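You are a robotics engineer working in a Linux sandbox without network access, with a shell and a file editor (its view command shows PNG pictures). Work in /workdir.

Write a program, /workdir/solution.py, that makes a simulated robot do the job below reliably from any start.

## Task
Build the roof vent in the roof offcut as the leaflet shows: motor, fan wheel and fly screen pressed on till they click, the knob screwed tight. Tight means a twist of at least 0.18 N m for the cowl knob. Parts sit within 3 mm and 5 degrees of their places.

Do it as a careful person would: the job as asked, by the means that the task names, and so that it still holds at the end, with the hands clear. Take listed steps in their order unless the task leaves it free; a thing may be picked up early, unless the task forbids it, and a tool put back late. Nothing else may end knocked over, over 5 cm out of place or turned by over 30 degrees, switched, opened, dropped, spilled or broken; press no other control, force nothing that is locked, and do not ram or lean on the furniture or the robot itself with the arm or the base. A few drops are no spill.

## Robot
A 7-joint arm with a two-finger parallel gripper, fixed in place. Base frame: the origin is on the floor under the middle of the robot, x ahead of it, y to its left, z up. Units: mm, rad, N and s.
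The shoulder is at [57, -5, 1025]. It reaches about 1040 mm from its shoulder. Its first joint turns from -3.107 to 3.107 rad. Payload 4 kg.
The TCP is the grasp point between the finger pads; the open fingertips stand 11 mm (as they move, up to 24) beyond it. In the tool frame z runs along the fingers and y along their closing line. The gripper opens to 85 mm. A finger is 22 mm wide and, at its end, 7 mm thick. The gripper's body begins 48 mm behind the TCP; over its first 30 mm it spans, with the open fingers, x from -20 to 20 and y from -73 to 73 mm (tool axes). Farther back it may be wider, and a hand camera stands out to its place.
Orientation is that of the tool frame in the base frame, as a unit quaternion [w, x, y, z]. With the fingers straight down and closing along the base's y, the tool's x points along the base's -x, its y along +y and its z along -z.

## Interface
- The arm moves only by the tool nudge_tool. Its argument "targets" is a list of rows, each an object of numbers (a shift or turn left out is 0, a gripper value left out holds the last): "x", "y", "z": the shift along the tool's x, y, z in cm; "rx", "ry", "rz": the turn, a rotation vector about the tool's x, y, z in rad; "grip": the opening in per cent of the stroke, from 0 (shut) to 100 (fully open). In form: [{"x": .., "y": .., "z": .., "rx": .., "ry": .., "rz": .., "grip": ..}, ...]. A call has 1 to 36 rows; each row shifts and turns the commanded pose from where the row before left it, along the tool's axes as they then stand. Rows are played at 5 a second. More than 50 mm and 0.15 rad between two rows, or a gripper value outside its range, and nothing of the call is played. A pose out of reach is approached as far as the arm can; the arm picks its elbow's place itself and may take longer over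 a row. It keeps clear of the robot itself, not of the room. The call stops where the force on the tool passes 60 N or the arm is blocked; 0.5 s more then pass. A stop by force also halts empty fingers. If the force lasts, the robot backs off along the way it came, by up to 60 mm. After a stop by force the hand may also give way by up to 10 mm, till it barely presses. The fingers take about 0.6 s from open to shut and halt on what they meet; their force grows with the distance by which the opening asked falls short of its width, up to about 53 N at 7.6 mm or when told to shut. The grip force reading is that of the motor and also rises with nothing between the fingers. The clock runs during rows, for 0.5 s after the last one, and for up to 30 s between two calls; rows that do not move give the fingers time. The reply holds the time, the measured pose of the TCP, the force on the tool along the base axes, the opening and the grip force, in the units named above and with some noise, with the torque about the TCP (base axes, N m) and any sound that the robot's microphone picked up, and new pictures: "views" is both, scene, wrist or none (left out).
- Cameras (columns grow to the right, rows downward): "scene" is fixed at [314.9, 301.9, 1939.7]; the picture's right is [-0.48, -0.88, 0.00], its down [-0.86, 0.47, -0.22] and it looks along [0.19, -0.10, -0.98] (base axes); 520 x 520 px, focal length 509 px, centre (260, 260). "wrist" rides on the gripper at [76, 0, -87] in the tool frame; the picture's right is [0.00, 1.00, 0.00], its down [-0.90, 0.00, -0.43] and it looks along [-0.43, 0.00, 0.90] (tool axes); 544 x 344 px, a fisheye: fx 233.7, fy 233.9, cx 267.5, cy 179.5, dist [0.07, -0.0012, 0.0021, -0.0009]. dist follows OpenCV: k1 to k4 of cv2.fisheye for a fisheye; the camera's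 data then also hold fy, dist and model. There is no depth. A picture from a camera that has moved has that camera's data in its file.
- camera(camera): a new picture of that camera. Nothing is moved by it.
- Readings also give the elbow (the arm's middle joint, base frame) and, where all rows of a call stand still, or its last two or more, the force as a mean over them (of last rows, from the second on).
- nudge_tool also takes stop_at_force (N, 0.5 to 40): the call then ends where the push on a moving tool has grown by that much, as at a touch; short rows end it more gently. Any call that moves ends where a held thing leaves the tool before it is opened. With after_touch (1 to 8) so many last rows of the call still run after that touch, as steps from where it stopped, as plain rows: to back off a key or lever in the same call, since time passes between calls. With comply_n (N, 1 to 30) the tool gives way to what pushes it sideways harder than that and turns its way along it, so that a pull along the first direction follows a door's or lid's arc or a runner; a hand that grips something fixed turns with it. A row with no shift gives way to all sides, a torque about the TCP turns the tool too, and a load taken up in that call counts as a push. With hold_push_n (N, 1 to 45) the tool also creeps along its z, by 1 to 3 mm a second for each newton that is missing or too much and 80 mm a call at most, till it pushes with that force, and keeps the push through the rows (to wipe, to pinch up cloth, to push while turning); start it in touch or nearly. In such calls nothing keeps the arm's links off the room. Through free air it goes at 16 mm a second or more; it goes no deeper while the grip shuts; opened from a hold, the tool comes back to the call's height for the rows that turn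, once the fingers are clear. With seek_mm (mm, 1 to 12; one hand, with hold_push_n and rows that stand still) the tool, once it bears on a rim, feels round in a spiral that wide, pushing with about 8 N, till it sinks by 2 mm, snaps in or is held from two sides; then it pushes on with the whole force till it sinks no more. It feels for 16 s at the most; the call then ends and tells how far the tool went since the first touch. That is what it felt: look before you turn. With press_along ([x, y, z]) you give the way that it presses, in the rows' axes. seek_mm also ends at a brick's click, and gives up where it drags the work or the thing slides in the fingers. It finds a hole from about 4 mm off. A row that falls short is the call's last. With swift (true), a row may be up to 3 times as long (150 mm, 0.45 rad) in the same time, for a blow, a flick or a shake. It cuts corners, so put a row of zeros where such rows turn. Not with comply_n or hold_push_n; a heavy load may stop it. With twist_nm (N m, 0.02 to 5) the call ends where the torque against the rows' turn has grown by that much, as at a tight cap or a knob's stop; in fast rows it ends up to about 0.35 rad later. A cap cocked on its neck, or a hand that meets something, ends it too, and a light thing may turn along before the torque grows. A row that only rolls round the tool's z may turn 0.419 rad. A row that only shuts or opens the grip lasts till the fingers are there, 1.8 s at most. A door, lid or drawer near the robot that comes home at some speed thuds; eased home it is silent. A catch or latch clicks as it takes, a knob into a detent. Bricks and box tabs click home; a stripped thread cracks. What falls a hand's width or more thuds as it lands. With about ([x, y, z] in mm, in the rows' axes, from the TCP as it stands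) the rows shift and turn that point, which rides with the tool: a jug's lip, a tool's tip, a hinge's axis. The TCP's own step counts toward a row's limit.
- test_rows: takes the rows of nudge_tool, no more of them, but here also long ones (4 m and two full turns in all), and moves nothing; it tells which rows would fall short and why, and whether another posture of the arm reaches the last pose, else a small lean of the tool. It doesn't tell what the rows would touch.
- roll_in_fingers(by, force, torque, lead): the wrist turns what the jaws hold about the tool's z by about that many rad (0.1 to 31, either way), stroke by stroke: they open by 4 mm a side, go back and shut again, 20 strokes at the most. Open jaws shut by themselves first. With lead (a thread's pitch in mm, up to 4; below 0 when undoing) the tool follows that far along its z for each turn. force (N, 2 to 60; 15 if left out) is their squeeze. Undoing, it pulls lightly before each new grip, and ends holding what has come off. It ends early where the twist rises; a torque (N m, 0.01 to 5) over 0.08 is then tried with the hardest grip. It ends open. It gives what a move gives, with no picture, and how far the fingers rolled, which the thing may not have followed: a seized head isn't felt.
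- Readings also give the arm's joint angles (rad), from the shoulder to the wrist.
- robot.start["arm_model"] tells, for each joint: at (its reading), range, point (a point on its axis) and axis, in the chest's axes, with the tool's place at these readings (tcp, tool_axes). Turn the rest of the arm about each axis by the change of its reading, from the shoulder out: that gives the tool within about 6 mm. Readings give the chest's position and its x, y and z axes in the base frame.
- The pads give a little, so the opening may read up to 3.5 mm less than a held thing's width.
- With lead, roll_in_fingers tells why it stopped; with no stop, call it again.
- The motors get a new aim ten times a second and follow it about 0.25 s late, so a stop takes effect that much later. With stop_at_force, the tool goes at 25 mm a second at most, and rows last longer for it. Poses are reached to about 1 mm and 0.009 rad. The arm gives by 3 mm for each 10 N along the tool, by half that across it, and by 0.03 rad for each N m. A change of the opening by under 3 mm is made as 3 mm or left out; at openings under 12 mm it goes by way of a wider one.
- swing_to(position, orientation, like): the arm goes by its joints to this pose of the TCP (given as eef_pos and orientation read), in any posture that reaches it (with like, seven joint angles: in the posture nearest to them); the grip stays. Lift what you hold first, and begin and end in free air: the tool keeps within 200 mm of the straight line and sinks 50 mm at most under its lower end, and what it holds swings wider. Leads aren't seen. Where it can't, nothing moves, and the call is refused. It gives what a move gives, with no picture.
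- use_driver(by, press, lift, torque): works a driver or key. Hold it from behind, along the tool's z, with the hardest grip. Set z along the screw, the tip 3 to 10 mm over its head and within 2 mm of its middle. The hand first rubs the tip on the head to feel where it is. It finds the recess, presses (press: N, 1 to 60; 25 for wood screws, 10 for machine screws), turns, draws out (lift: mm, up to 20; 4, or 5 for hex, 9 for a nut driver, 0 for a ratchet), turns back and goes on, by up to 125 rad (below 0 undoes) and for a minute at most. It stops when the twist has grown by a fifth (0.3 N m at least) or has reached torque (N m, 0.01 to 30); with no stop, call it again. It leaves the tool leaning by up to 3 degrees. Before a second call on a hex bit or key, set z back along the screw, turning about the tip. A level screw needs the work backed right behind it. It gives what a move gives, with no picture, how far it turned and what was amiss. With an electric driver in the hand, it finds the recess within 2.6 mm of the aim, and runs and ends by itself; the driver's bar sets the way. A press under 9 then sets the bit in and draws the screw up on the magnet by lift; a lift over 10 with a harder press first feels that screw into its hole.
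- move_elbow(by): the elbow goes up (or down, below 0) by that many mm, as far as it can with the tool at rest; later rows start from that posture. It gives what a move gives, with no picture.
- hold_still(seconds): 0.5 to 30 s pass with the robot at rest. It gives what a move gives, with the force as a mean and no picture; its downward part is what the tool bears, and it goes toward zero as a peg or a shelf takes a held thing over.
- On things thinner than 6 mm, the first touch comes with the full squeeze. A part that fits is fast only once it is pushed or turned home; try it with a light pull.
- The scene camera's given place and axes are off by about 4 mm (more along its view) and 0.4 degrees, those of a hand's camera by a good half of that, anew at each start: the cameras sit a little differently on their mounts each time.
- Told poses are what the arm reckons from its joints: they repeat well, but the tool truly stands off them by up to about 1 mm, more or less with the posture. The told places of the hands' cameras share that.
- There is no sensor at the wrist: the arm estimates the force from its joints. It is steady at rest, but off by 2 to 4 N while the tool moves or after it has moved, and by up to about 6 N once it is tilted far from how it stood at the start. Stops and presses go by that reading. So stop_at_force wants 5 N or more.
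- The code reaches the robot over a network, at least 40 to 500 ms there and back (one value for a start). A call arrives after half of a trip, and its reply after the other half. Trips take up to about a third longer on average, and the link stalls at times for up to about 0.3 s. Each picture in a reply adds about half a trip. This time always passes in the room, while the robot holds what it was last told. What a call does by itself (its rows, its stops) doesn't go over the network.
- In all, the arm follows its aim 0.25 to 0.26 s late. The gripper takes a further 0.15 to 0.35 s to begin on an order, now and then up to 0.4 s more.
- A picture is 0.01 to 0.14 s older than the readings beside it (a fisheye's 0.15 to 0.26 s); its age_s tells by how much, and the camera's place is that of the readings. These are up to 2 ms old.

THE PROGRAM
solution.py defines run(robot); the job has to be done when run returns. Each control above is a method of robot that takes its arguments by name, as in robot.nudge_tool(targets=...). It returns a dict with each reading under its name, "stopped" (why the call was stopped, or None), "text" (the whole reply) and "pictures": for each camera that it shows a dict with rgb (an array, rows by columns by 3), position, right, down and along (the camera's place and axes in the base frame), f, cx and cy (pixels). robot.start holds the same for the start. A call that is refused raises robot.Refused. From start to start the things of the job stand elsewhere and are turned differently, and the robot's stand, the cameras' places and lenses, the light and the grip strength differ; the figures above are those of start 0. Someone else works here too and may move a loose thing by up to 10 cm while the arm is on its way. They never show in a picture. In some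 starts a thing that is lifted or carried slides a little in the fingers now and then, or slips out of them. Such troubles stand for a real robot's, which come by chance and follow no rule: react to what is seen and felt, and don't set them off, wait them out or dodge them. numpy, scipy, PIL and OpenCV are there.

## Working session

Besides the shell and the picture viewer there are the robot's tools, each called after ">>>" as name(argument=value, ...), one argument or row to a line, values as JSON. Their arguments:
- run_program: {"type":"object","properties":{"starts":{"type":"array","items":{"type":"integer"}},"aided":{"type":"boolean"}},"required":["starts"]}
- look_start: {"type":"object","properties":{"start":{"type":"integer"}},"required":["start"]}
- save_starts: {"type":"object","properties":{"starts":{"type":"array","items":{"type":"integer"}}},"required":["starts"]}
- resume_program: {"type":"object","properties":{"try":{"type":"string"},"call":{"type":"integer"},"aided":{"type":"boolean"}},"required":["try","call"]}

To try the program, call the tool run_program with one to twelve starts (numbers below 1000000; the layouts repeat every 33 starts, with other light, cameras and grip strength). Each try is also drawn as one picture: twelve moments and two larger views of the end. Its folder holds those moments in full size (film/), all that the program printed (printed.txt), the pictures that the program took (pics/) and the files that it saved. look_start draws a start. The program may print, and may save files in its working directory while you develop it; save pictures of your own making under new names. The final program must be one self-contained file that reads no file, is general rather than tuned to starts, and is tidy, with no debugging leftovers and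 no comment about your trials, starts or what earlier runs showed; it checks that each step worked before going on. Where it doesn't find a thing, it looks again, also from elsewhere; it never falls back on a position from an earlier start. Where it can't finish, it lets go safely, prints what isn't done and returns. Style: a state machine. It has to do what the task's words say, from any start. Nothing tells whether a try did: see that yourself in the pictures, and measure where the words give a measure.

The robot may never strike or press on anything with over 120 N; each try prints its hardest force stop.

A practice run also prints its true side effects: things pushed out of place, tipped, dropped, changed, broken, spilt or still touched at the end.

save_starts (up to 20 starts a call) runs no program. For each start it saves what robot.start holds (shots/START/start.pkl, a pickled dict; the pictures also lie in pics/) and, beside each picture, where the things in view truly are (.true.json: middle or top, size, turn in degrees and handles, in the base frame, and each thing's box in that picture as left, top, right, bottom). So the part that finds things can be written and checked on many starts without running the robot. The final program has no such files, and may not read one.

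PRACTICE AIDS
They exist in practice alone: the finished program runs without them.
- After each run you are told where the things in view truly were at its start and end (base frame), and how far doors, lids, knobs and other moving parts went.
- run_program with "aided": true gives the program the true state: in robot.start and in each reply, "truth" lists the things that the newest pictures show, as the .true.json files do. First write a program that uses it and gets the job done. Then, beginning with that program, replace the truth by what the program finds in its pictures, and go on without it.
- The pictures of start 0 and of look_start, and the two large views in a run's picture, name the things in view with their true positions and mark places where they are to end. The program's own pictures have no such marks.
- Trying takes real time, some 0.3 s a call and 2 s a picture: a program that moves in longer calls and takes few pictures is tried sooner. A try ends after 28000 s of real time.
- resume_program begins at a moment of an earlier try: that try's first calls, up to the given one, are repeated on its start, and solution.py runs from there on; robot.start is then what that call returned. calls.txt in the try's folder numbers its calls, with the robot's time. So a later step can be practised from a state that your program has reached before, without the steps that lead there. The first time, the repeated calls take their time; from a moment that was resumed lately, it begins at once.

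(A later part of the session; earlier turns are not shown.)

```bash
cd /workdir; cat src/c_vision.py
```

```text
# ---------------------------------------------------------------- vision

Sighting = collections.namedtuple('Sighting', 'pose support count')     # support: the share of `count` edge points seen
CELL = 3.0
GRID_X, GRID_Y = np.arange(-150, 1250, CELL), np.arange(-800, 1100, CELL)


def sample(image, pixels, outside=0.0):
    """The image at pixel positions of any layout."""
    flat = pixels.reshape(-1, 2).astype(np.float32)
    padded = np.resize(flat, (len(flat) // 512 + 1, 512, 2))
    values = cv2.remap(image, padded, None, cv2.INTER_LINEAR, borderValue=(outside,) * 3)
    return values.reshape(-1, *image.shape[2:])[:len(flat)].reshape(pixels.shape[:-1] + image.shape[2:])


class View:
    """One picture with its camera. `cover` lists the (shape, pose) pairs that may hide things in it."""

    def __init__(self, picture, cover=(), mount=np.eye(4)):
        self.picture, self.cover = picture, list(cover)
        self.told = frame(picture['position'], np.array([picture[key] for key in ('right', 'down', 'along')]).T)
        self.camera = self.told @ mount
        self.image = cv2.GaussianBlur(picture['rgb'].astype(np.float32), (0, 0), 0.6)
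        self.log = np.log(self.image + 8)
        self.height, self.width = self.image.shape[:2]
        self.classes, self.layers = None, {}

    @property
    def eye(self):
        return self.camera[:3, 3]

    def project(self, points, camera=None):
        lens = self.picture
        local = apply(inverse(self.camera if camera is None else camera), points)
        if lens.get('model') != 'fisheye':
            return local[..., :2] / np.maximum(local[..., 2:], 1) * lens['f'] + (lens['cx'] - 0.5, lens['cy'] - 0.5)
        off_axis = np.hypot(local[..., 0], local[..., 1]) + 1e-9
        angle = np.minimum(np.arctan2(off_axis, local[..., 2]), 1.6)
        scale = angle * np.polyval([*lens['dist'][::-1], 1], angle * angle) / off_axis
        return local[..., :2] * scale[..., None] * (lens['f'], lens['fy']) + (lens['cx'], lens['cy'])

    def in_picture(self, pixels):
        u, v = pixels[..., 0], pixels[..., 1]
        inside = (u > 4) & (v > 4) & (u < self.width - 5) & (v < self.height - 5)
        if self.picture.get('model') == 'fisheye':
            inside &= np.hypot(u - self.picture['cx'], v - self.picture['cy']) < 0.48 * self.width
        return inside

    def shows(self, points, own=()):
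        """Which points are in the picture and hidden neither by the cover nor by the things in `own`."""
        shown = self.in_picture(self.project(points))
        lengths = np.linalg.norm(self.eye - points, axis=1)[:, None]
        steps = np.hstack([np.minimum(np.arange(2, 130, 2.0), lengths - 45),
                           np.maximum(lengths - np.arange(45, 150, 3.0), 2)])
        rays = points[:, None] + unit(self.eye - points)[:, None] * steps[..., None]
        for things, margin in ((self.cover, 1.5), (own, -0.4)):
            for shape, pose in things:
                shown &= ~shape.holds(pose, rays, margin).any(1)
        return shown

    def colour(self, name):
        """How well each pixel fits a colour class, from 0 to 1. Colours are taken relative to the wood."""
        if self.classes is None:
            light, cool = self.log.mean(2), self.log[..., 2] - self.log[..., 0]
            lit = cool[light > np.percentile(light, 30)]
            warm = lit[lit < np.percentile(lit, 85) - 0.18]
            cool = cool - (np.median(warm) if warm.size else lit.min())
            weight = (np.abs(cool) < 0.12) * (light > 3.8) + np.float32(1e-4)
            small = [cv2.GaussianBlur(a[::4, ::4], (0, 0), 10) for a in (weight * light, weight)]
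            light = light - cv2.resize(small[0] / small[1], light.shape[::-1])
            neutral, dark, blue = ramp(cool, 0.17, 0.32), ramp(-light, 0.3, 0.65), ramp(cool, 0.72, 1.0)
            grey = neutral * ramp(light, -1.0, -0.6) * ramp(-light, -0.4, -0.15) * (1 - blue)
            self.classes = {
                'wood': (1 - neutral) * ramp(light, -0.9, -0.5), 'dark': dark * (1 - blue), 'blue': blue,
                'metal': neutral * (1 - dark) * (1 - blue), 'white': neutral * ramp(light, 0.0, 0.22) * (1 - blue),
                'grey': grey, 'glossy black': np.maximum(dark * ramp(cool, 0.05, 0.25) * (1 - blue), 0.6 * grey),
                'paper': neutral * ramp(light, -0.25, 0.05) * (1 - blue),
                'plate': ramp(cool, 0.3, 0.5) * ramp(light, -0.4, -0.1)}
        return 1 - self.classes[name[4:]] if name.startswith('not ') else self.classes[name]

    def layer(self, name, z):
        """A colour class as seen from above, on the level plane at height z."""
        z = round(z / 4) * 4
        if z not in self.layers:
            pixels = self.project(np.dstack([*np.meshgrid(GRID_X, GRID_Y), np.full((len(GRID_Y), len(GRID_X)), z)]))
            pixels[~self.in_picture(pixels)] = -9
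            self.layers[z] = pixels.astype(np.float32)
        if (name, z) not in self.layers:
            self.layers[name, z] = cv2.remap(self.colour(name), self.layers[z], None, cv2.INTER_LINEAR, borderValue=0.3)
        return self.layers[name, z]

    def grain(self):
        """The direction of the edges, as the cosine and sine of twice their normal's angle, weighed by contrast."""
        if 'grain' not in self.layers:
            log = np.log(self.image + 20)
            du, dv = (cv2.Sobel(log, -1, *order, scale=1 / 8) for order in ((1, 0), (0, 1)))
            uu, vv, uv = (du * du).sum(2), (dv * dv).sum(2), (du * dv).sum(2)
            field = np.dstack([uu - vv, 2 * uv]) / (uu + vv + 0.05 ** 2)[..., None]
            self.layers['grain'] = cv2.GaussianBlur(field, (0, 0), 1.0)
        return self.layers['grain']

    def edges(self, shape, pose):
        """The thing's visible edge points (own frame), their pixels and their normals in the picture."""
        points, tangents = shape.outline(pose, self.eye)
        solid = [(shape, pose)] if not shape.wires else []
        shown = self.shows(apply(pose, points), solid)
        points, tangents = points[shown], tangents[shown]
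        pixels = self.project(apply(pose, points))
        along = unit(self.project(apply(pose, points + 0.3 * tangents)) - pixels)
        return points, pixels, along[:, ::-1] * (1, -1)

    def nearest_edges(self, pixels, normals, width):
        """For each pixel the offset along its normal to the likeliest edge, and whether there is one."""
        steps = np.arange(-width - 1, width + 1.01, 0.5)
        along = normals[:, ::-1] * (-1, 1)
        strip = pixels[:, None, None] + normals[:, None, None] * steps[:, None, None] \
            + along[:, None, None] * np.array([-1.0, 0, 1])[:, None]
        profile = sample(self.image, strip).mean(2)
        slope = np.linalg.norm(profile[:, 2:] - profile[:, :-2], axis=2)
        left, middle, right = slope[:, :-2], slope[:, 1:-1], slope[:, 2:]
        merit = np.where((middle >= right) & (middle > left), middle * np.exp(-(steps[2:-2] / width) ** 2), 0)
        best = np.arange(len(pixels)), merit.argmax(1)
        curve = np.minimum(left[best] - 2 * middle[best] + right[best], -1e-6)
        offsets = steps[2:-2][best[1]] + np.clip(0.25 * (left[best] - right[best]) / curve, -0.5, 0.5)
        return offsets, merit[best] > np.clip(profile.mean((1, 2)) / 20, 2, 4)


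def yaws_of(shape, step):
    return np.arange(0, shape.period, step) if shape.period else [0.0]


def colour_peaks(view, shape, level, count=3):
    """The places on a level where the colours fit the thing best: (score, pose), the best first."""
    size = max(np.abs(points[:, :2]).max() for _, points in shape.marks)
    pad = int(size * 1.5 / CELL) + 1
    rows, columns = len(GRID_Y) - 2 * pad, len(GRID_X) - 2 * pad
    best, best_yaw = np.zeros((2, rows, columns), np.float32)
    for yaw in yaws_of(shape, min(0.45, 11 / size)):
        score = np.ones_like(best)
        for name, points in shape.marks:
            total = np.zeros_like(best)
            for x, y, z in apply(upright(0, 0, level, yaw), points):
                row, column = pad + round(y / CELL), pad + round(x / CELL)
                total += view.layer(name, z)[row:row + rows, column:column + columns]
            score *= (total / len(points)) ** (2 if name == 'wood' else 1)
        best_yaw[score > best] = yaw
        best = np.maximum(best, score)
    best, peaks = cv2.GaussianBlur(best, (0, 0), 1), []
    for _ in range(count):
        row, column = np.unravel_index(best.argmax(), best.shape)
        pose = upright(GRID_X[pad + column], GRID_Y[pad + row], level, best_yaw[row, column])
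        peaks.append((float(best[row, column]), pose @ shape.rest))
        cv2.circle(best, (int(column), int(row)), int(size / CELL), 0, -1)
    return peaks


def colour_fit(view, shape, pose):
    """How well the colours on the thing itself fit it at this pose, from 0 to 1."""
    score = 1.0
    for name, points in shape.marks:
        if name != 'wood':
            pixels = view.project(apply(pose @ inverse(shape.rest), points))
            score *= sample(view.colour(name), pixels, 0.3).mean()
    return score


def edge_scores(view, shape, pose, shifts):
    """How well the thing's edges agree with the picture when it is moved by each of the shifts."""
    points, _, normals = view.edges(shape, pose)
    if len(points) < 8:
        return np.zeros(len(shifts))
    doubled = np.c_[normals[:, 0] ** 2 - normals[:, 1] ** 2, 2 * normals[:, 0] * normals[:, 1]]
    return (sample(view.grain(), view.project(apply(pose, points) + shifts[:, None])) * doubled).sum(2).mean(1)


def best_match(view, shape, poses, shifts, by_colour=False):
    """Of the poses, each moved by any of the shifts, the one whose edges agree best with the picture."""
    best = 0, poses[0]
    for pose in poses:
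        scores = edge_scores(view, shape, pose, shifts)
        moved = shifted(pose, shifts[scores.argmax()])
        score = scores.max() * (0.3 + colour_fit(view, shape, moved) if by_colour else 1)
        if score > best[0]:
            best = score, moved
    return best[1]


def shifts_in(first, second, reach, step):
    steps = np.arange(-reach, reach + 0.1, step)
    return np.array([a * first + b * second for a in steps for b in steps])


def turned_about(pivot, axis, angles, pose):
    return [pivot @ frame(rotation=turn(axis * angle)) @ inverse(pivot) @ pose for angle in angles]


def fit(views, shape, pose, spread, about=None, mount_spread=(0,) * 6, widths=(5, 4, 3, 2, 2, 1.5)):
    """Fits a thing's edges to the pictures.

    `spread` is how far the pose may be off: three shifts and three turns along the axes of the
    frame `about`. With `mount_spread` the views' common camera mount is fitted too, and changed.
    """
    about = frame(pose[:3, 3]) if about is None else about
    spread = np.r_[spread, mount_spread].astype(float)
    free, start, cameras = np.flatnonzero(spread), inverse(about) @ pose, [view.camera for view in views]

    def unpack(values):
        step = np.zeros(12)
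        step[free] = values * spread[free]
        return about @ frame(step[:3], turn(step[3:6])) @ start, frame(step[6:9], turn(step[9:]))

    def misses(values, found):
        moved, mount = unpack(values)
        return np.concatenate([((view.project(apply(moved, points), camera @ mount) - pixels) * normals).sum(1)
                               for view, camera, (points, pixels, normals) in zip(views, cameras, found)])

    values = np.zeros(len(free))
    for width in widths:
        found, count = [], 0
        for view in views:
            points, pixels, normals = view.edges(shape, pose)
            offsets, seen = view.nearest_edges(pixels, normals, width)
            found.append((points[seen], (pixels + normals * offsets[:, None])[seen], normals[seen]))
            count += len(points)
        if count < 8:
            return Sighting(pose, 0.0, 0)
        for _ in range(4):
            miss = misses(values, found)
            slopes = np.array([misses(values + 1e-3 * step, found) - miss for step in np.eye(len(free))]).T / 1e-3
            weights = 1.5 / (1 + (miss / (0.3 * width)) ** 2)
            values -= np.linalg.solve((slopes.T * weights) @ slopes + np.eye(len(free)),
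                                      (slopes.T * weights) @ miss + values)
        pose, mount = unpack(values)
        for view, camera in zip(views, cameras):
            view.camera = camera @ mount
    return Sighting(pose, float((np.abs(misses(values, found)) < 1).sum() / count), count)


def sight(view, shape, guess, reach=12, turn_by=None, z_spread=0.0):
    """Finds a resting thing near a guess; `turn_by` limits the search for its yaw."""
    step = 2.5 / shape.radius + 0.02
    yaws = yaws_of(shape, step) if turn_by is None or not shape.period else np.arange(-turn_by, turn_by + 0.01, step)
    poses = turned_about(frame((guess @ inverse(shape.rest))[:3, 3]), Z, yaws, guess)
    ray = view.eye - guess[:3, 3]
    shifts = np.concatenate([shifts_in(X, Y, reach, 2.0) + ray * rise / ray[2]
                             for rise in np.linspace(-z_spread, z_spread, 9 if z_spread else 1)])
    spread = 5, 5, z_spread, 0, 0, 0.15 * bool(shape.period)
    sightings = [fit([view], shape, best_match(view, shape, group, shifts, by_colour=True), spread, widths=(3, 2, 2, 1.5))
                 for group in np.array_split(poses, 1 + len(poses) // 20)]
    return max(sightings, key=lambda found: found.support * (0.3 + colour_fit(view, shape, found.pose)))


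def plainest(shape, first, *others):
    """The first sighting, unless another fits the picture better by more than it departs from that one."""
    def merit(other):
        change = inverse(first.pose) @ other.pose
        return other.support - 5 / max(shape.radius, 42) - 0.4 * tilt_of(change) - 0.006 * np.linalg.norm(change[:3, 3])

    best = max(others, key=merit)
    return best if merit(best) > first.support else first


def sight_in_hand(view, shape, tool, guess):
    """Finds the held part, which can slide and swing between the pads."""
    pads, spin = tool @ frame(Z * 16), 0.08 * bool(shape.period)
    kept = fit([view], shape, guess, (1, 0.7, 0, 0, 0, spin), pads, widths=(3, 2, 1.5))
    if kept.support > 0.87:
        return kept
    poses = turned_about(pads, Y, np.arange(-0.3, 0.31, 0.04), guess)
    far = best_match(view, shape, poses, shifts_in(tool[:3, 0], tool[:3, 2], 10.5, 1.5))
    slid = [fit([view], shape, pose, (2.5, 0.7, 2.5, 0.03, 0.05, spin), pads, widths=(4, 3, 2, 2, 1.5))
            for pose in (guess, far)]
    return plainest(shape, kept, *slid)


def shows_bore(view, pose):
    """Whether the knob that stands at `pose` has its dark bore on top."""
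    top, light = apply(pose, Z * 9.25) + Z * 9.25, view.log.mean(2)
    return max(np.percentile(sample(light, view.project(top + shift + circle(5.5, 0))), 25)
               - sample(light, view.project(top + shift + circle(1.2, 0))).mean() for shift in shifts_in(X, Y, 2, 1)) > 0.3


def resting_places(shape, ground, middle, reach):
    """The ways in which a fallen thing may lie near `middle`: pairs of a pose and the shifts that go with it.

    `ground` gives the heights of what is there, for any points. The thing lies as low as it can.
    """
    points = apply(shape.rest, np.concatenate([solid.skin(9) for solid in shape.solids]))
    centre = Z * np.median(points[:, 2])
    size, pad = int(reach / CELL), int(shape.radius / CELL) + 8
    steps = np.arange(-size - pad, size + pad + 1) * CELL
    grid = np.dstack(np.meshgrid(steps, steps)) + middle[:2]
    heights, inner = ground(grid), slice(pad, -pad)
    rolls = abs(shape.rest[2, 2]) < 0.5
    tilts = [0 * Z] + [heading(QUARTER + side) * tilt for tilt in np.arange(0.12, 0.9, 0.12)
                       for side in np.linspace(0, 2 * math.pi, 2 if rolls else int(8 + 16 * tilt), endpoint=False)]
    for yaw in yaws_of(shape, 0.2):
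        poses = [frame(rotation=turn(Z * yaw) @ turn(tilt)) @ frame(-centre) for tilt in tilts]
        rests = np.full((len(poses), 2 * size + 1, 2 * size + 1), -np.inf, np.float32)
        for pose, rest in zip(poses, rests):
            for x, y, z in apply(pose, points).tolist():
                row, column = pad + round(y / CELL), pad + round(x / CELL)
                np.maximum(rest, heights[row:row + len(rest), column:column + len(rest)] - z, out=rest)
        for pose, rest, low in zip(poses, rests, rests < rests.min(0) + 0.035 * shape.radius):
            if low.any():
                yield pose @ shape.rest, np.c_[grid[inner, inner][low], rest[low]]


def stands_out(view, shape, pose, shifts):
    """How well the thing's own colours fit at each shift, and differ from those round it."""
    def pixels(points):
        return view.project(apply(pose @ inverse(shape.rest), points) + shifts[:, None])

    score = 1
    for name, points in shape.marks:
        if name != 'wood':
            score = score * sample(view.colour(name), pixels(points), 0.3).mean(1)
    around = sample(view.log, pixels(np.concatenate([points for name, points in shape.marks if name == 'wood'])))
    own = np.median(sample(view.log, pixels(shape.marks[0][1])), 1, keepdims=True)
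    light = (around - own).mean(2, keepdims=True)
    return score * ramp(np.abs(light[..., 0]) / 3 + np.linalg.norm(around - own - light, axis=2), 0.04, 0.16).mean(1)


def locate(views, shape, places):
    """The sightings of a fallen thing at the likeliest of its resting places, with their scores."""
    def mean(measure, pose, shifts):
        return sum(measure(view, shape, pose, shifts) for view in views) / len(views)

    seeds = []
    for pose, shifts in places:
        scores = mean(stands_out, pose, shifts)
        for _ in range(3):
            best = scores.argmax()
            near = np.linalg.norm(shifts - shifts[best], axis=1) < 12
            seeds.append((scores[best], shifted(pose, shifts[best]), shifts[near] - shifts[best]))
            scores[near] = 0
    matches = []
    for _, pose, shifts in sorted(seeds, key=lambda seed: -seed[0])[:40]:
        scores = mean(edge_scores, pose, shifts) * mean(stands_out, pose, shifts)
        matches.append((scores.max(), shifted(pose, shifts[scores.argmax()])))
    for _, pose in sorted(matches, key=lambda match: -match[0])[:8]:
        found = fit(views, shape, pose, (4, 4, 4, 0.08, 0.08, 0.1 * bool(shape.period)), widths=(7, 5, 4, 3, 2, 1.5))
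        shown = found.count / sum(len(shape.outline(found.pose, view.eye)[0]) for view in views)
        plain = mean(stands_out, found.pose, np.zeros((1, 3)))[0] * min(1, shown / 0.7)
        afloat = (apply(found.pose, shape.skin) - apply(pose, shape.skin))[:, 2].mean() / (8 + 0.1 * shape.radius)
        yield found.support * plain ** 0.3 / (1 + afloat ** 2), found
```

```bash
cd /workdir; cat src/d_planning.py src/e_arm.py; cat dev/wrap.py dev/inject.py
```

```text
# ---------------------------------------------------------------- planning

def tool_turn(yaw, lean=0.0):
    """The tool's orientation with the camera toward `yaw` and the fingers leaning that way by `lean`."""
    return turn(Z * yaw) @ turn(-Y * lean) @ DOWN


def twist_and_tilt(pose):
    x, y, z, w = Rotation.from_matrix(pose[:3, :3] @ DOWN).as_quat()
    twist = 2 * math.atan2(z, w)
    return twist, turn_of(turn(-Z * twist) @ pose[:3, :3] @ DOWN)


def grasp_pose(point, yaw, lean, hold):
    """The tool's pose with its pads evenly about the upright line through `point`, over the heights of the hold."""
    rotation = tool_turn(yaw, lean)
    tips = point + heading(yaw) * (hold.high - hold.low) / 2 * math.tan(lean) + Z * (hold.low + 11 * abs(math.sin(lean)))
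    return frame(tips - rotation[:, 2] * fingertip(hold.width), rotation)


def upright_grasps(part, leans):
    """The ways to hold a standing part, as tool poses in its own frame."""
    hold = part.hold
    yaws = np.arange(0, 2 * math.pi, QUARTER if part.shape is SEAL else math.pi / 12)
    return [grasp_pose(heading(yaw + side * QUARTER) * hold.radius, yaw, lean, hold)
            for yaw in yaws for lean in leans for side in ((-1, 1) if hold.radius else (0,))]


def side_grasps(part, leans):
    """The ways to hold a part that lies on its side, the fingers leaning from its head toward its foot."""
    rest, grasps = part.on_side.rest, []
    middle = min(rest[2, 3], -rest[0, 3])
    for lean, flip in itertools.product(leans, (0, math.pi)):
        rotation = tool_turn(math.pi, lean) @ turn(Z * flip)
        beyond = min(10, (middle - 2 - 11 * abs(math.sin(lean))) / math.cos(lean))
        grasps.append(inverse(rest) @ frame(Z * rest[2, 3] - rotation[:, 2] * (fingertip(part.hold.width) - beyond), rotation))
    return grasps


def blade_grasp(lean):
    """The hold on the flipped wheel: across the tip of its first blade, the fingers leaning toward the hub."""
    rotation = tool_turn(math.pi, lean)
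    return inverse(WHEEL_FLIPPED.rest) @ frame((42.75, 0, 15.8) - rotation[:, 2] * (fingertip(22) - 8), rotation)


def spins_of(shape):
    """Turns about its axis that leave a part looking the same."""
    return [upright(0, 0, 0, angle) for angle in np.arange(0, 6.2, shape.period or math.pi / 6)]


def end_grasps(part):
    """The ways to hold a part that lies on its side by its two ends."""
    length, rest = np.ptp(part.shape.skin[:, 2]), part.on_side.rest
    middle = apply(rest, Z * length / 2)
    rotations = [tool_turn(yaw, lean) for yaw in (QUARTER, -QUARTER) for lean in (0.0, 0.3, -0.3)]
    return [inverse(rest) @ frame(middle - rotation[:, 2] * (fingertip(length) - 7), rotation) for rotation in rotations]


def plain_grasps(part, shape):
    """The ways to hold a part so as to move it as it lies: firm ones, then shallow ones for tight places."""
    if shape is part.on_side:
        firm = side_grasps(part, (0.0, 0.25, -0.25, 0.5, -0.5))
    elif shape is WHEEL_FLIPPED:
        firm = [spin @ blade_grasp(lean) for spin in spins_of(shape) for lean in (0.0, 0.3, 0.6)]
    else:
        firm = [inverse(shape.rest) @ grasp for grasp in upright_grasps(part, np.arange(0, 1, 0.16))]
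    shallow = [grasp @ frame(-Z * min(5, 0.4 * (part.hold.high - part.hold.low))) for grasp in firm]
    return firm, shallow + (end_grasps(part) if shape is part.on_side else [])


def width_of(part, grasp):
    """The opening at which the pads meet the part."""
    return np.ptp(part.shape.skin[:, 2]) if abs(grasp[2, 1]) > 0.9 else part.hold.width


class Planner:
    """Knows the arm's reach and what stands on the bench, and plans grasps and ways."""

    def __init__(self, start):
        model = start['arm_model']
        chest = frame(start['chest position'], np.array(start['chest axes']).T)
        points = apply(chest, model['point'])
        self.shoulder = np.r_[points[0, :2], points[1, 2]]
        self.upper, self.fore = math.dist(points[1], points[3]), math.dist(points[3], points[5])
        self.hand = math.dist(points[5], apply(chest, model['tcp']))
        self.easy_span = self.upper + self.fore - 22
        self.level = -math.inf  # the bench's height, once it is known
        self.things = {}        # name: (shape, pose)

    def azimuth(self, pose):
        return math.atan2(pose[1, 3] - self.shoulder[1], pose[0, 3] - self.shoulder[0])

    def distance(self, pose):
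        return math.dist(pose[:2, 3], self.shoulder[:2])

    def to_wrist(self, pose):
        return pose[:3, 3] - pose[:3, 2] * self.hand - self.shoulder

    def span(self, pose):
        return np.linalg.norm(self.to_wrist(pose))

    def wrist_out(self, pose):
        return math.hypot(*self.to_wrist(pose)[:2])

    def kept_out(self, pose, distance):
        """The pose, moved out from the robot if the wrist is nearer to it than `distance`."""
        return shifted(pose, unit(self.to_wrist(pose) * (1, 1, 0)) * max(0, distance - self.wrist_out(pose)))

    def posture(self, pose):
        """The joint angles for a tool pose with the elbow straight up, and the elbow's height."""
        wrist = self.to_wrist(pose)
        span = np.clip(np.linalg.norm(wrist), 150, self.upper + self.fore - 0.1)
        swivel = math.atan2(wrist[1], wrist[0])
        lift = math.atan2(math.hypot(*wrist[:2]), wrist[2]) \
            - math.acos((self.upper ** 2 + span ** 2 - self.fore ** 2) / (2 * self.upper * span))
        bend = math.acos((span ** 2 - self.upper ** 2 - self.fore ** 2) / (2 * self.upper * self.fore))
        left = turn(-Y * (lift + bend)) @ turn(-Z * swivel) @ pose[:3, :3] @ turn(Z * math.pi)
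        roll, flex = -math.atan2(left[1, 2], left[0, 2]), math.acos(np.clip(left[2, 2], -1, 1))
        spin = -math.atan2(left[2, 1], -left[2, 0])
        if abs(roll) > 2.4:
            roll, flex, spin = wrap(roll + math.pi), -flex, wrap(spin + math.pi)
        return np.array([swivel, lift, 0, bend, roll, flex, spin]), self.shoulder[2] + self.upper * math.cos(lift)

    def strain(self, pose):
        """How awkward a tool pose is for the arm; infinite if it is out of reach."""
        joints, span = self.posture(pose)[0], self.span(pose)
        twist = abs(wrap(twist_and_tilt(pose)[0] - self.azimuth(pose)))
        if span > self.easy_span + 8 or joints[3] > 2.4 or abs(joints[5]) > 1.95 or max(abs(joints[6]), twist) > 2.6:
            return math.inf
        return 0.25 * twist ** 2 + ramp(span, self.easy_span - 45, self.easy_span + 8) + ramp(-abs(joints[5]), -0.45, 0)

    def within_reach(self, pose, span=None):
        """The pose, with the fingers leaning outward just as far as the arm needs to get there."""
        axis = heading(self.azimuth(pose) - QUARTER)
        for lean in np.arange(0, 1.1, 0.01):
            leaning = frame(pose[:3, 3], turn(axis * lean) @ pose[:3, :3])
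            excess = self.span(leaning) - (span or self.easy_span)
            if excess <= 0:
                return leaning
        return shifted(leaning, -unit(self.to_wrist(leaning)) * excess)

    def collides(self, points, margin, without=()):
        return any(shape.holds(pose, points, margin).any()
                   for name, (shape, pose) in self.things.items() if name not in without)

    def ground(self, places):
        """The heights of the known things at an array of (x, y) places."""
        heights = np.full(places.shape[:-1], self.level, np.float32)
        for z in self.level + np.arange(1, 160, 2):
            points = np.dstack([places, np.full(heights.shape, z)])
            for shape, pose in self.things.values():
                heights[shape.holds(pose, points, 1)] = z
        return heights

    def hand_fits(self, part, pose, grasp, margin, without=()):
        """Whether the open hand has room round a part; the fingers may come closer to things than the rest of it."""
        tool, without = pose @ grasp, [part.shape.name, *without]
        skin = hand_shape(round(width_of(part, grasp) + part.hold.slack)).skin
        fingers, rest = apply(tool, skin[skin[:, 2] > -14]), apply(tool, skin[skin[:, 2] <= -14])
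        return not (rest[:, 2].min() < self.level + 8 or fingers[:, 2].min() < self.level
                    or self.collides(rest, margin, without) or self.collides(fingers + Z * margin / 3, margin / 3, without))

    def between(self, a, b, step, angle=0.12):
        """Poses from after `a` to `b`; the tool turns the way round that keeps its last joint in range."""
        turns = []
        for pose in (a, b):
            twist, tilt = twist_and_tilt(pose)
            turns.append(np.r_[self.azimuth(pose) + wrap(twist - self.azimuth(pose)), tilt])
        count = max(1, math.ceil(math.dist(a[:3, 3], b[:3, 3]) / step), math.ceil(math.dist(*turns) / angle))
        return [frame(place, turn(Z * twist) @ turn(tilt) @ DOWN) for place, (twist, *tilt)
                in zip(line(a[:3, 3], b[:3, 3], count + 1)[1:], line(*turns, count + 1)[1:])]

    def route(self, start, goal, skin, without=(), margin=14):
        """A low way for the tool, with the points `skin` fixed to it, that passes over or round things."""
        span = max(self.easy_span, self.span(start), self.span(goal)) + 0.5
        low, best = min(start[2, 3], goal[2, 3]), None
        nearest = min(430, self.wrist_out(start), self.wrist_out(goal))
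        direct = [start] + self.between(start, goal, 25)
        inward = -heading(self.azimuth(direct[len(direct) // 2]))
        for bow in (0, 60, 130, 200):
            way = [self.kept_out(shifted(pose, inward * bow * math.sin(share) + Z * (low - pose[2, 3])), nearest)
                   for pose, share in zip(direct, np.linspace(0, math.pi, len(direct)))]
            lifts = np.array([self.lift_needed(pose, skin, without, margin, span) for pose in way], float)
            lifts[[0, -1]] = np.maximum(lifts[[0, -1]], (start[2, 3] - low, goal[2, 3] - low))
            run = np.cumsum([0] + [apart(a, b) + 4 for a, b in zip(way, way[1:])])
            lifts = (lifts - np.maximum(np.abs(run - run[:, None]) - 32, 0)).max(1)
            cost = lifts.max() + bow / 3
            if best is None or cost < best[0]:
                best = cost, [self.within_reach(shifted(pose, Z * lift), span) for pose, lift in zip(way, lifts)]
            if lifts.max() < abs(start[2, 3] - goal[2, 3]) + 45:
                break
        return best[1] + [goal]

    def lift_needed(self, pose, skin, without, margin, span):
        for lift in range(0, 330, 10):
            points = apply(self.within_reach(shifted(pose, Z * lift), span), skin)
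            if points[:, 2].min() > self.level + margin and not self.collides(points, margin, without):
                break
        return lift

    def easiest(self, options, cost, fits):
        """The cheapest option that fits with much room, else with little."""
        costs = [cost(option) for option in options]
        ranked = [options[i] for i in np.argsort(costs) if costs[i] < math.inf]
        return next((option for margin in (14, 5) for option in ranked if fits(option, margin)), None)

    def target_for(self, part, grasp, targets, rise):
        """Of the target poses the one that suits this grasp best, or None."""
        below = [other.shape.name for other in PARTS[:PARTS.index(part)]] + [OFFCUT.name]

        def fits(target, margin):
            if apart(target, self.things[OFFCUT.name][1]) < 20:
                return self.hand_fits(part, target, grasp, margin, below)
            return self.hand_fits(part, target, grasp, margin) \
                and not self.collides(apply(target, part.shape.skin), margin + 3, [part.shape.name])

        return self.easiest(targets, lambda target: self.strain(target @ grasp)
                            + self.strain(shifted(target @ grasp, Z * rise)), fits)

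    def transfer(self, part, pose, grasps, targets, rise=25):
        """A grasp of the part at `pose` and a target to which it can take the part, or None."""
        def cost(grasp):
            tool = pose @ grasp
            return self.strain(tool) + self.strain(shifted(tool, Z * 25)) + 4 * (math.pi - tilt_of(tool))

        def fits(grasp, margin):
            return self.hand_fits(part, pose, grasp, margin) and self.target_for(part, grasp, targets, rise) is not None

        grasp = self.easiest(grasps, cost, fits)
        return None if grasp is None else (grasp, self.target_for(part, grasp, targets, rise))

    def righting(self, part, shape, pose, spots):
        """The transfer that takes a lying or flipped part a step toward upright at the first spot that allows it."""
        for standing in spots:
            if shape is part.on_side:
                ways = [(side_grasps(part, (0.6, 0.78, 0.96)), standing)]
            else:
                if shape is WHEEL_FLIPPED:      # turned like a page, and let go leaning so far that it falls upright
                    grasps = [blade_grasp(1.0)]
                    targets = [spot @ frame(-X * 45.5, turn(-Y * 1.1)) @ frame((45.5, 0, -2)) for spot in standing]
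                else:
                    grasps = side_grasps(part, (-0.78,))
                    targets = [spot @ part.on_side.rest for spot in standing
                               if self.transfer(part, spot @ part.on_side.rest, side_grasps(part, (0.78,)), standing)]
                spins = sorted(spins_of(shape), key=lambda spin: min(self.strain(pose @ spin @ grasp) for grasp in grasps))
                ways = [([spin @ grasp for grasp in grasps], [target @ inverse(spin) for target in targets]) for spin in spins]
            for way in ways:
                if found := self.transfer(part, pose, *way):
                    return found
        return None


# ---------------------------------------------------------------- the arm

STILL = {'x': 0.0}      # a row that only lets time pass
FELL_SHORT = 'the arm fell short'


class Dropped(Exception):
    """The held part has left the fingers."""


class Blocked(Exception):
    """A move did not get where it was sent."""


class Arm:
    """Moves, feels and looks."""

    def __init__(self, robot, planner):
        self.robot, self.planner = robot, planner
        self.mount = np.eye(4)      # where the hand camera truly sits, relative to its told place
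        self.held = None            # (shape, its pose in the tool frame)
        self.held_gap = 0.0
        self.clicks = 0
        self.note(robot.start)

    def note(self, reply):
        w, x, y, z = reply['orientation']
        self.pose = frame(reply['eef_pos'], Rotation.from_quat([x, y, z, w]).as_matrix())
        self.gap, self.force = reply['finger_gap'], np.array(reply['force'])
        self.elbow, self.torque = reply['elbow'], reply['wrist_torque'][2]
        self.clicks += sum('snap' in text or 'click' in text
                           for text in reply['text'].splitlines() if text.startswith('heard'))
        if self.held and (self.gap < self.held_gap / 2 or 'left the tool' in (reply['stopped'] or '')):
            raise Dropped
        return reply

    def play(self, rows, **options):
        """Plays rows in as many calls as they need; gives the reason if they were stopped."""
        for first in range(0, len(rows), 36):
            stopped = self.note(self.robot.nudge_tool(targets=rows[first:first + 36], **options))['stopped']
            if stopped:
                return stopped
        return None

    def rows_through(self, poses, step):
        rows, last = [], self.pose
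        for goal in poses:
            for pose in self.planner.between(last, goal, step):
                change = inverse(last) @ pose
                rows.append(dict(zip(('x', 'y', 'z', 'rx', 'ry', 'rz'),
                                     map(float, np.r_[change[:3, 3] / 10, turn_of(change[:3, :3])]))))
                last = pose
        return rows

    def error(self, goal):
        """How far the tool is from a pose: the shift plus the turn at a lever of 60 mm."""
        change = inverse(self.pose) @ goal
        return np.linalg.norm(change[:3, 3]) + 60 * np.linalg.norm(turn_of(change[:3, :3]))

    def go(self, *poses, step=40.0):
        stopped = self.play(self.rows_through(poses, step) + [STILL] * 3)
        if stopped and 'left the tool' in stopped:      # the fingers only brushed something
            stopped = self.play(self.rows_through(poses[-1:], step) + [STILL] * 3)
        if stopped or self.error(poses[-1]) > 15:
            raise Blocked(stopped or FELL_SHORT)

    def hold(self, shape, pose):
        self.held, self.held_gap = (shape, inverse(self.pose) @ pose), self.gap

    def settle(self, goal, within=0.9):
        for _ in range(2):
            if self.error(goal) < within:
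                return
            self.go(goal, step=10)

    def rise(self, by, step=15.0):
        goal = shifted(self.pose, Z * by)
        self.go(self.planner.within_reach(goal, max(self.planner.easy_span + 12, self.planner.span(self.pose))), step=step)

    def travel(self, goal):
        """Goes to a pose in free air, over or round what stands in the way."""
        skin, without = hand_shape(round(self.gap)).skin, ()
        if self.held:
            shape, in_hand = self.held
            skin, without = np.r_[skin, apply(in_hand, shape.skin)], [shape.name]
        self.go(*self.planner.route(self.pose, goal, skin, without), step=36)
        sunk = self.planner.posture(self.pose)[1] - self.elbow[2]
        if sunk > 50:
            self.note(self.robot.move_elbow(by=float(sunk)))

    def look_from(self, pose):
        """Takes a picture from this pose, or from as far above it as the hand needs."""
        planner = self.planner
        lift = planner.lift_needed(pose, hand_shape(round(self.gap)).skin, (), 10, planner.easy_span + 8)
        self.travel(planner.within_reach(shifted(pose, Z * lift), planner.easy_span + 8))
        return self.look()

    def swing(self, goal):
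        """Goes to a pose high in free air by the joints, and ends with the elbow up."""
        x, y, z, w = Rotation.from_matrix(goal[:3, :3]).as_quat().tolist()
        self.note(self.robot.swing_to(position=goal[:3, 3].tolist(), orientation=[w, x, y, z],
                                      like=self.planner.posture(goal)[0].tolist()))

    def feel(self, goal, force=6.0, step=2.0):
        """Moves slowly toward a pose; tells whether it met something on the way."""
        return bool(self.play(self.rows_through([goal], step), stop_at_force=force))

    def touch_height(self, depth):
        """The height of what the shut fingertips meet within that depth below them; -inf if there is nothing."""
        if not self.feel(shifted(self.pose, -Z * depth)):
            return -math.inf
        self.play(self.rows_through([shifted(self.pose, -Z * 3)], 10))
        height = self.pose[2, 3] - fingertip(0)
        self.play(self.rows_through([shifted(self.pose, Z * 5)], 10))
        return height

    def twist(self):
        """How far the hand is turned to the left from facing away from the robot."""
        return wrap(twist_and_tilt(self.pose)[0] - self.planner.azimuth(self.pose))

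    def roll_to(self, twist, step, sink=0.0, **options):
        """Turns the tool about its own axis, sinking by `sink` on the way; tells whether it was stopped."""
        angle = self.twist() - twist
        count = max(1, math.ceil(abs(angle) / step))
        return bool(self.play([{'rz': angle / count, 'z': sink / 10 / count}] * count, **options))

    def grip(self, opening):
        self.held = None
        self.play([{'grip': float(np.clip(opening / 0.85, 0, 100))}])

    def release(self):
        self.grip(max(self.gap, 10) + 13)

    def look(self, camera='wrist'):
        picture = self.robot.camera(camera=camera)['pictures'][camera]
        if camera == 'scene':
            return View(picture)
        return View(picture, [(hand_shape(round(self.gap)), self.pose)], self.mount)

    def seek(self):
        """Feels round for the hole under a part that bears on its rim, then eases the push."""
        down = (-self.pose[2, :3]).tolist()
        self.play([STILL] * 5, hold_push_n=10, seek_mm=4, press_along=down)
        self.play([STILL] * 5, hold_push_n=2, press_along=down)

    def push_till_click(self, limit=52.0):
        """Pushes straight down, harder and harder, till it clicks; then lets up the way it came."""
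        clicks, start, bias, sent = self.clicks, self.pose[:3, 3], self.force, np.zeros(3)
        for _ in range(30):
            push = self.force - bias
            if self.clicks > clicks or push[2] > limit or start[2] - self.pose[2, 3] > 9:
                break
            # The arm creeps sideways under load; that is steered against.
            step = np.clip(0.3 * push - 0.5 * (self.pose[:3, 3] - start), -2, 2) * (1, 1, 0) - 3 * Z
            sent += step
            if self.play(self.rows_through([shifted(self.pose, step)], 10)):
                return
        self.play(self.rows_through([shifted(self.pose, -sent)], 6))


# ======================================================================== development wrapper
import pickle as _pk, time as _tm, traceback as _tb
np.set_printoptions(precision=2, suppress=True, linewidth=200)
_SKIP = ('t:', 'eef', 'orient', 'force:', 'wrist_t', 'finger_gap', 'gripper_f', 'joint', 'elbow', 'chest')
_G = dict(n=0, truth={}, job=None, state='', calls=0, t=0)
_run = run
import builtins as _bi
_LOG = []
def print(*a):
    s = ' '.join(map(str, a))
    if not _LOG: _LOG.append(open('log.txt', 'a'))
    _LOG[0].write(s + '\n'); _LOG[0].flush()
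    if s.startswith(('Not done', 'The vent', 'END', 'Traceback')): _bi.print(s)

def _td(t):
    t = t['things'] if isinstance(t, dict) else t
    return {x['name']: x for x in t or []}

class _Robot:
    def __init__(s, r): s._r = r; s.start = r.start; s.Refused = r.Refused
    def __getattr__(s, name):
        f = getattr(s._r, name)
        def call(**kw):
            _G['calls'] += 1
            try: d = f(**kw)
            except s.Refused as e: print('      REFUSED', name, str(e)[:300]); raise
            x = [l[:220] for l in d['text'].split('\n') if l and not l.startswith(_SKIP)]
            _G['t'] = d.get('t', _G['t'])
            if name == 'camera':
                _G['n'] += 1; _G['truth'] = _td(d.get('truth')); j = _G['job']
                p = d['pictures'][kw['camera']]; p = dict(p, rgb=None, png=cv2.imencode('.png', p['rgb'])[1])
                _pk.dump(dict(pic=p, pose=j.arm.pose, gap=j.arm.gap, mount=j.arm.mount, truth=_G['truth'], level=j.planner.level, state=_G['state'],
                              part=j.part.shape.name if j.part else None, held=j.arm.held[1] if j.arm.held else None,
                              things={k: v[1] for k, v in j.things.items()}, lost_at=j.lost_at), open(f"v{_G['n']:03d}.pkl", 'wb'))
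                print(f"      [{_G['calls']}] picture v{_G['n']:03d} {kw['camera']}")
            else:
                o = {k: v for k, v in kw.items() if k not in ('targets', 'position', 'orientation', 'like', 'press_along')}
                r = kw.get('targets', [])
                print(f"      [{_G['calls']}] t{d['t']:.0f} {name[:5]} {len(r) or ''}{' g%.0f' % (r[0]['grip'] * .85) if r and 'grip' in r[0] else ''} {o or ''} p{d['eef_pos']} F{d['force']}{' T%.2f' % d['wrist_torque'][2] if _G['state'] in ('screw', 'tighten') else ''} gap {d['finger_gap']} q{np.round(d['joint angles'], 1).tolist()}", d['stopped'] or '', x or '')
            return d
        return call

def _cmp(shape, pose):
    t = _G['truth'].get(shape.name)
    c = apply(pose, Z * shape.skin[:, 2].max() / 2)
    s = f"c{c.round(1)} yaw {math.degrees(yaw_of(pose @ inverse(shape.rest))):.1f} tilt {math.degrees(tilt_of(pose)):.1f}"
    return s + (f" | true {t['centre']} yaw {t.get('yaw')} tilt {t.get('tilt')} err {(c - t['centre']).round(1)}" if t else '')

_fit = fit
def fit(views, shape, *a, **k):
    f = _fit(views, shape, *a, **k)
    if _G['state'] not in ('survey', 'search', 'locate'): print(f"    fit {shape.name} sup {f.support:.2f}/{f.count}", _cmp(shape, f.pose))
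    return f

_NAMED = {k: v for k, v in list(globals().items()) if isinstance(v, Shape)}
def _enc(o):
    if isinstance(o, Shape): return ('shape!', next(k for k, v in _NAMED.items() if v is o))
    if isinstance(o, Part): return ('part!', PARTS.index(o))
    if isinstance(o, np.ndarray): return ('array!', o.tolist())
    if isinstance(o, np.generic): return o.item()
    if isinstance(o, dict): return {k: _enc(v) for k, v in o.items()}
    if isinstance(o, (list, tuple, set)): return (tuple if isinstance(o, tuple) else type(o))(_enc(v) for v in o)
    return o
def _dec(o):
    if isinstance(o, tuple) and len(o) == 2 and isinstance(o[0], str) and o[0].endswith('!'):
        return {'shape!': lambda v: _NAMED[v], 'part!': lambda v: PARTS[v], 'array!': np.array}[o[0]](o[1])
    if isinstance(o, dict): return {k: _dec(v) for k, v in o.items()}
    if isinstance(o, (list, tuple, set)): return type(o)(_dec(v) for v in o)
    return o
def _snap(j, name):
    skip = ('robot', 'planner', 'arm')
    return dict(state=name, calls=_G['calls'], **{tag: _enc({k: v for k, v in vars(o).items() if k not in skip and not (o is j and k == 'things')})
                             for tag, o in (('job', j), ('arm', j.arm), ('planner', j.planner))})
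def _resume(robot, snap, start):
    robot.start = dict(robot.start, **start)
    j = Job(robot)
    for tag, o in (('job', j), ('arm', j.arm), ('planner', j.planner)): vars(o).update({k: v for k, v in _dec(snap[tag]).items() if k in vars(o)})
    j.things = j.planner.things; _G['calls'] = snap['calls']
    c = j.arm.clicks; h = j.arm.held; j.arm.held = None; j.arm.note(robot.start); j.arm.clicks = c; j.arm.held = h
    Job.unwind, keep = (lambda self: (setattr(Job, 'unwind', keep), State[snap['state'].upper()])[1]), Job.unwind
    return j

def _state(name):
    f = getattr(Job, name)
    def g(self):
        _G['job'] = self; _G['state'] = name
        print(f"== {name} {self.part.shape.name if self.part else ''} t{_G['t']:.0f} call {_G['calls']}"); t0 = _tm.process_time()
        _pk.dump(_snap(self, name), open(f"s{_G['calls']:04d}_{name}.pkl", 'wb'))
        r = f(self)
        if name == 'survey':
            for sh, p in self.things.values(): print('    thing', sh.name, _cmp(sh, p))
        if name in ('search', 'locate'):
            th = self.things.get(self.part.shape.name); t = _G['truth'].get(self.part.shape.name)
            print('FOUND', f"v{_G['n']:03d}", r.name, _cmp(*th) if th else f'nothing | true {t and (t["centre"], t["tilt"])}')
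        if name == 'calibrate': print('    mount', self.arm.mount[:3, 3], turn_of(self.arm.mount[:3, :3]) * 1000, 'level', self.planner.level)
        if name == 'approach' and r is State.REACH:
            for tag, T in (('pick', self.things[self.part.shape.name][1] @ self.grasp_plan), ('put', self.target @ self.grasp_plan)):
                print(f"    plan {tag} {T[:3, 3].round(0)} lean {math.pi - tilt_of(T):.2f} span {self.planner.span(T):.0f} q{self.planner.posture(T)[0].round(1)}")
        print(f"    cpu {_tm.process_time() - t0:.1f}")
        return r
    setattr(Job, name, g)
for _s in State:
    if _s is not State.DONE: _state(_s.name.lower())

def run(robot):
    try: _run(_Robot(robot))
    except Exception: print(_tb.format_exc())
    print('END t', _G['t'], 'calls', _G['calls'], 'pictures', _G['n'])

# practice only: lets parts fall on the way
import random as _rnd, os as _os
_R = _rnd.Random(); _DONE = set(); _ARM = {}
_P = {'square seal': .4, 'vent body': .4, 'fan motor': .6, 'fan wheel': .5, 'fly screen': .5, 'vent cowl': .5, 'cowl knob': .9}
_play = Arm.play
def _drop_play(self, rows, **o):
    if self.held and _G['state'] in ('carry', 'align') and not o and len(rows) > 3:
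        name = self.held[0].name; job = _G['job']
        if name not in _DONE and (job.on_offcut(job.target) or _R.random() < .25):
            if name not in _ARM: _ARM[name] = 'none' if _R.random() > _P[name] else 'align' if _R.random() < .1 else 'carry'
            if _ARM[name] == _G['state']:
                _DONE.add(name); n = len(rows) - 3; k = min(n - 1, 30, int(n * _R.uniform(.05, 1)))
                rows = [dict(r) for r in rows[:k + 3]]; rows[max(k - 1, 0)]['grip'] = (self.gap + 5) / .85
                print(f'INJECT {name} at row {k} of {n}')
                held, self.held = self.held, None
                _play(self, rows); _play(self, [{'grip': 0.0}]); self.held = held
                raise Dropped
    return _play(self, rows, **o)
Arm.play = _drop_play
```

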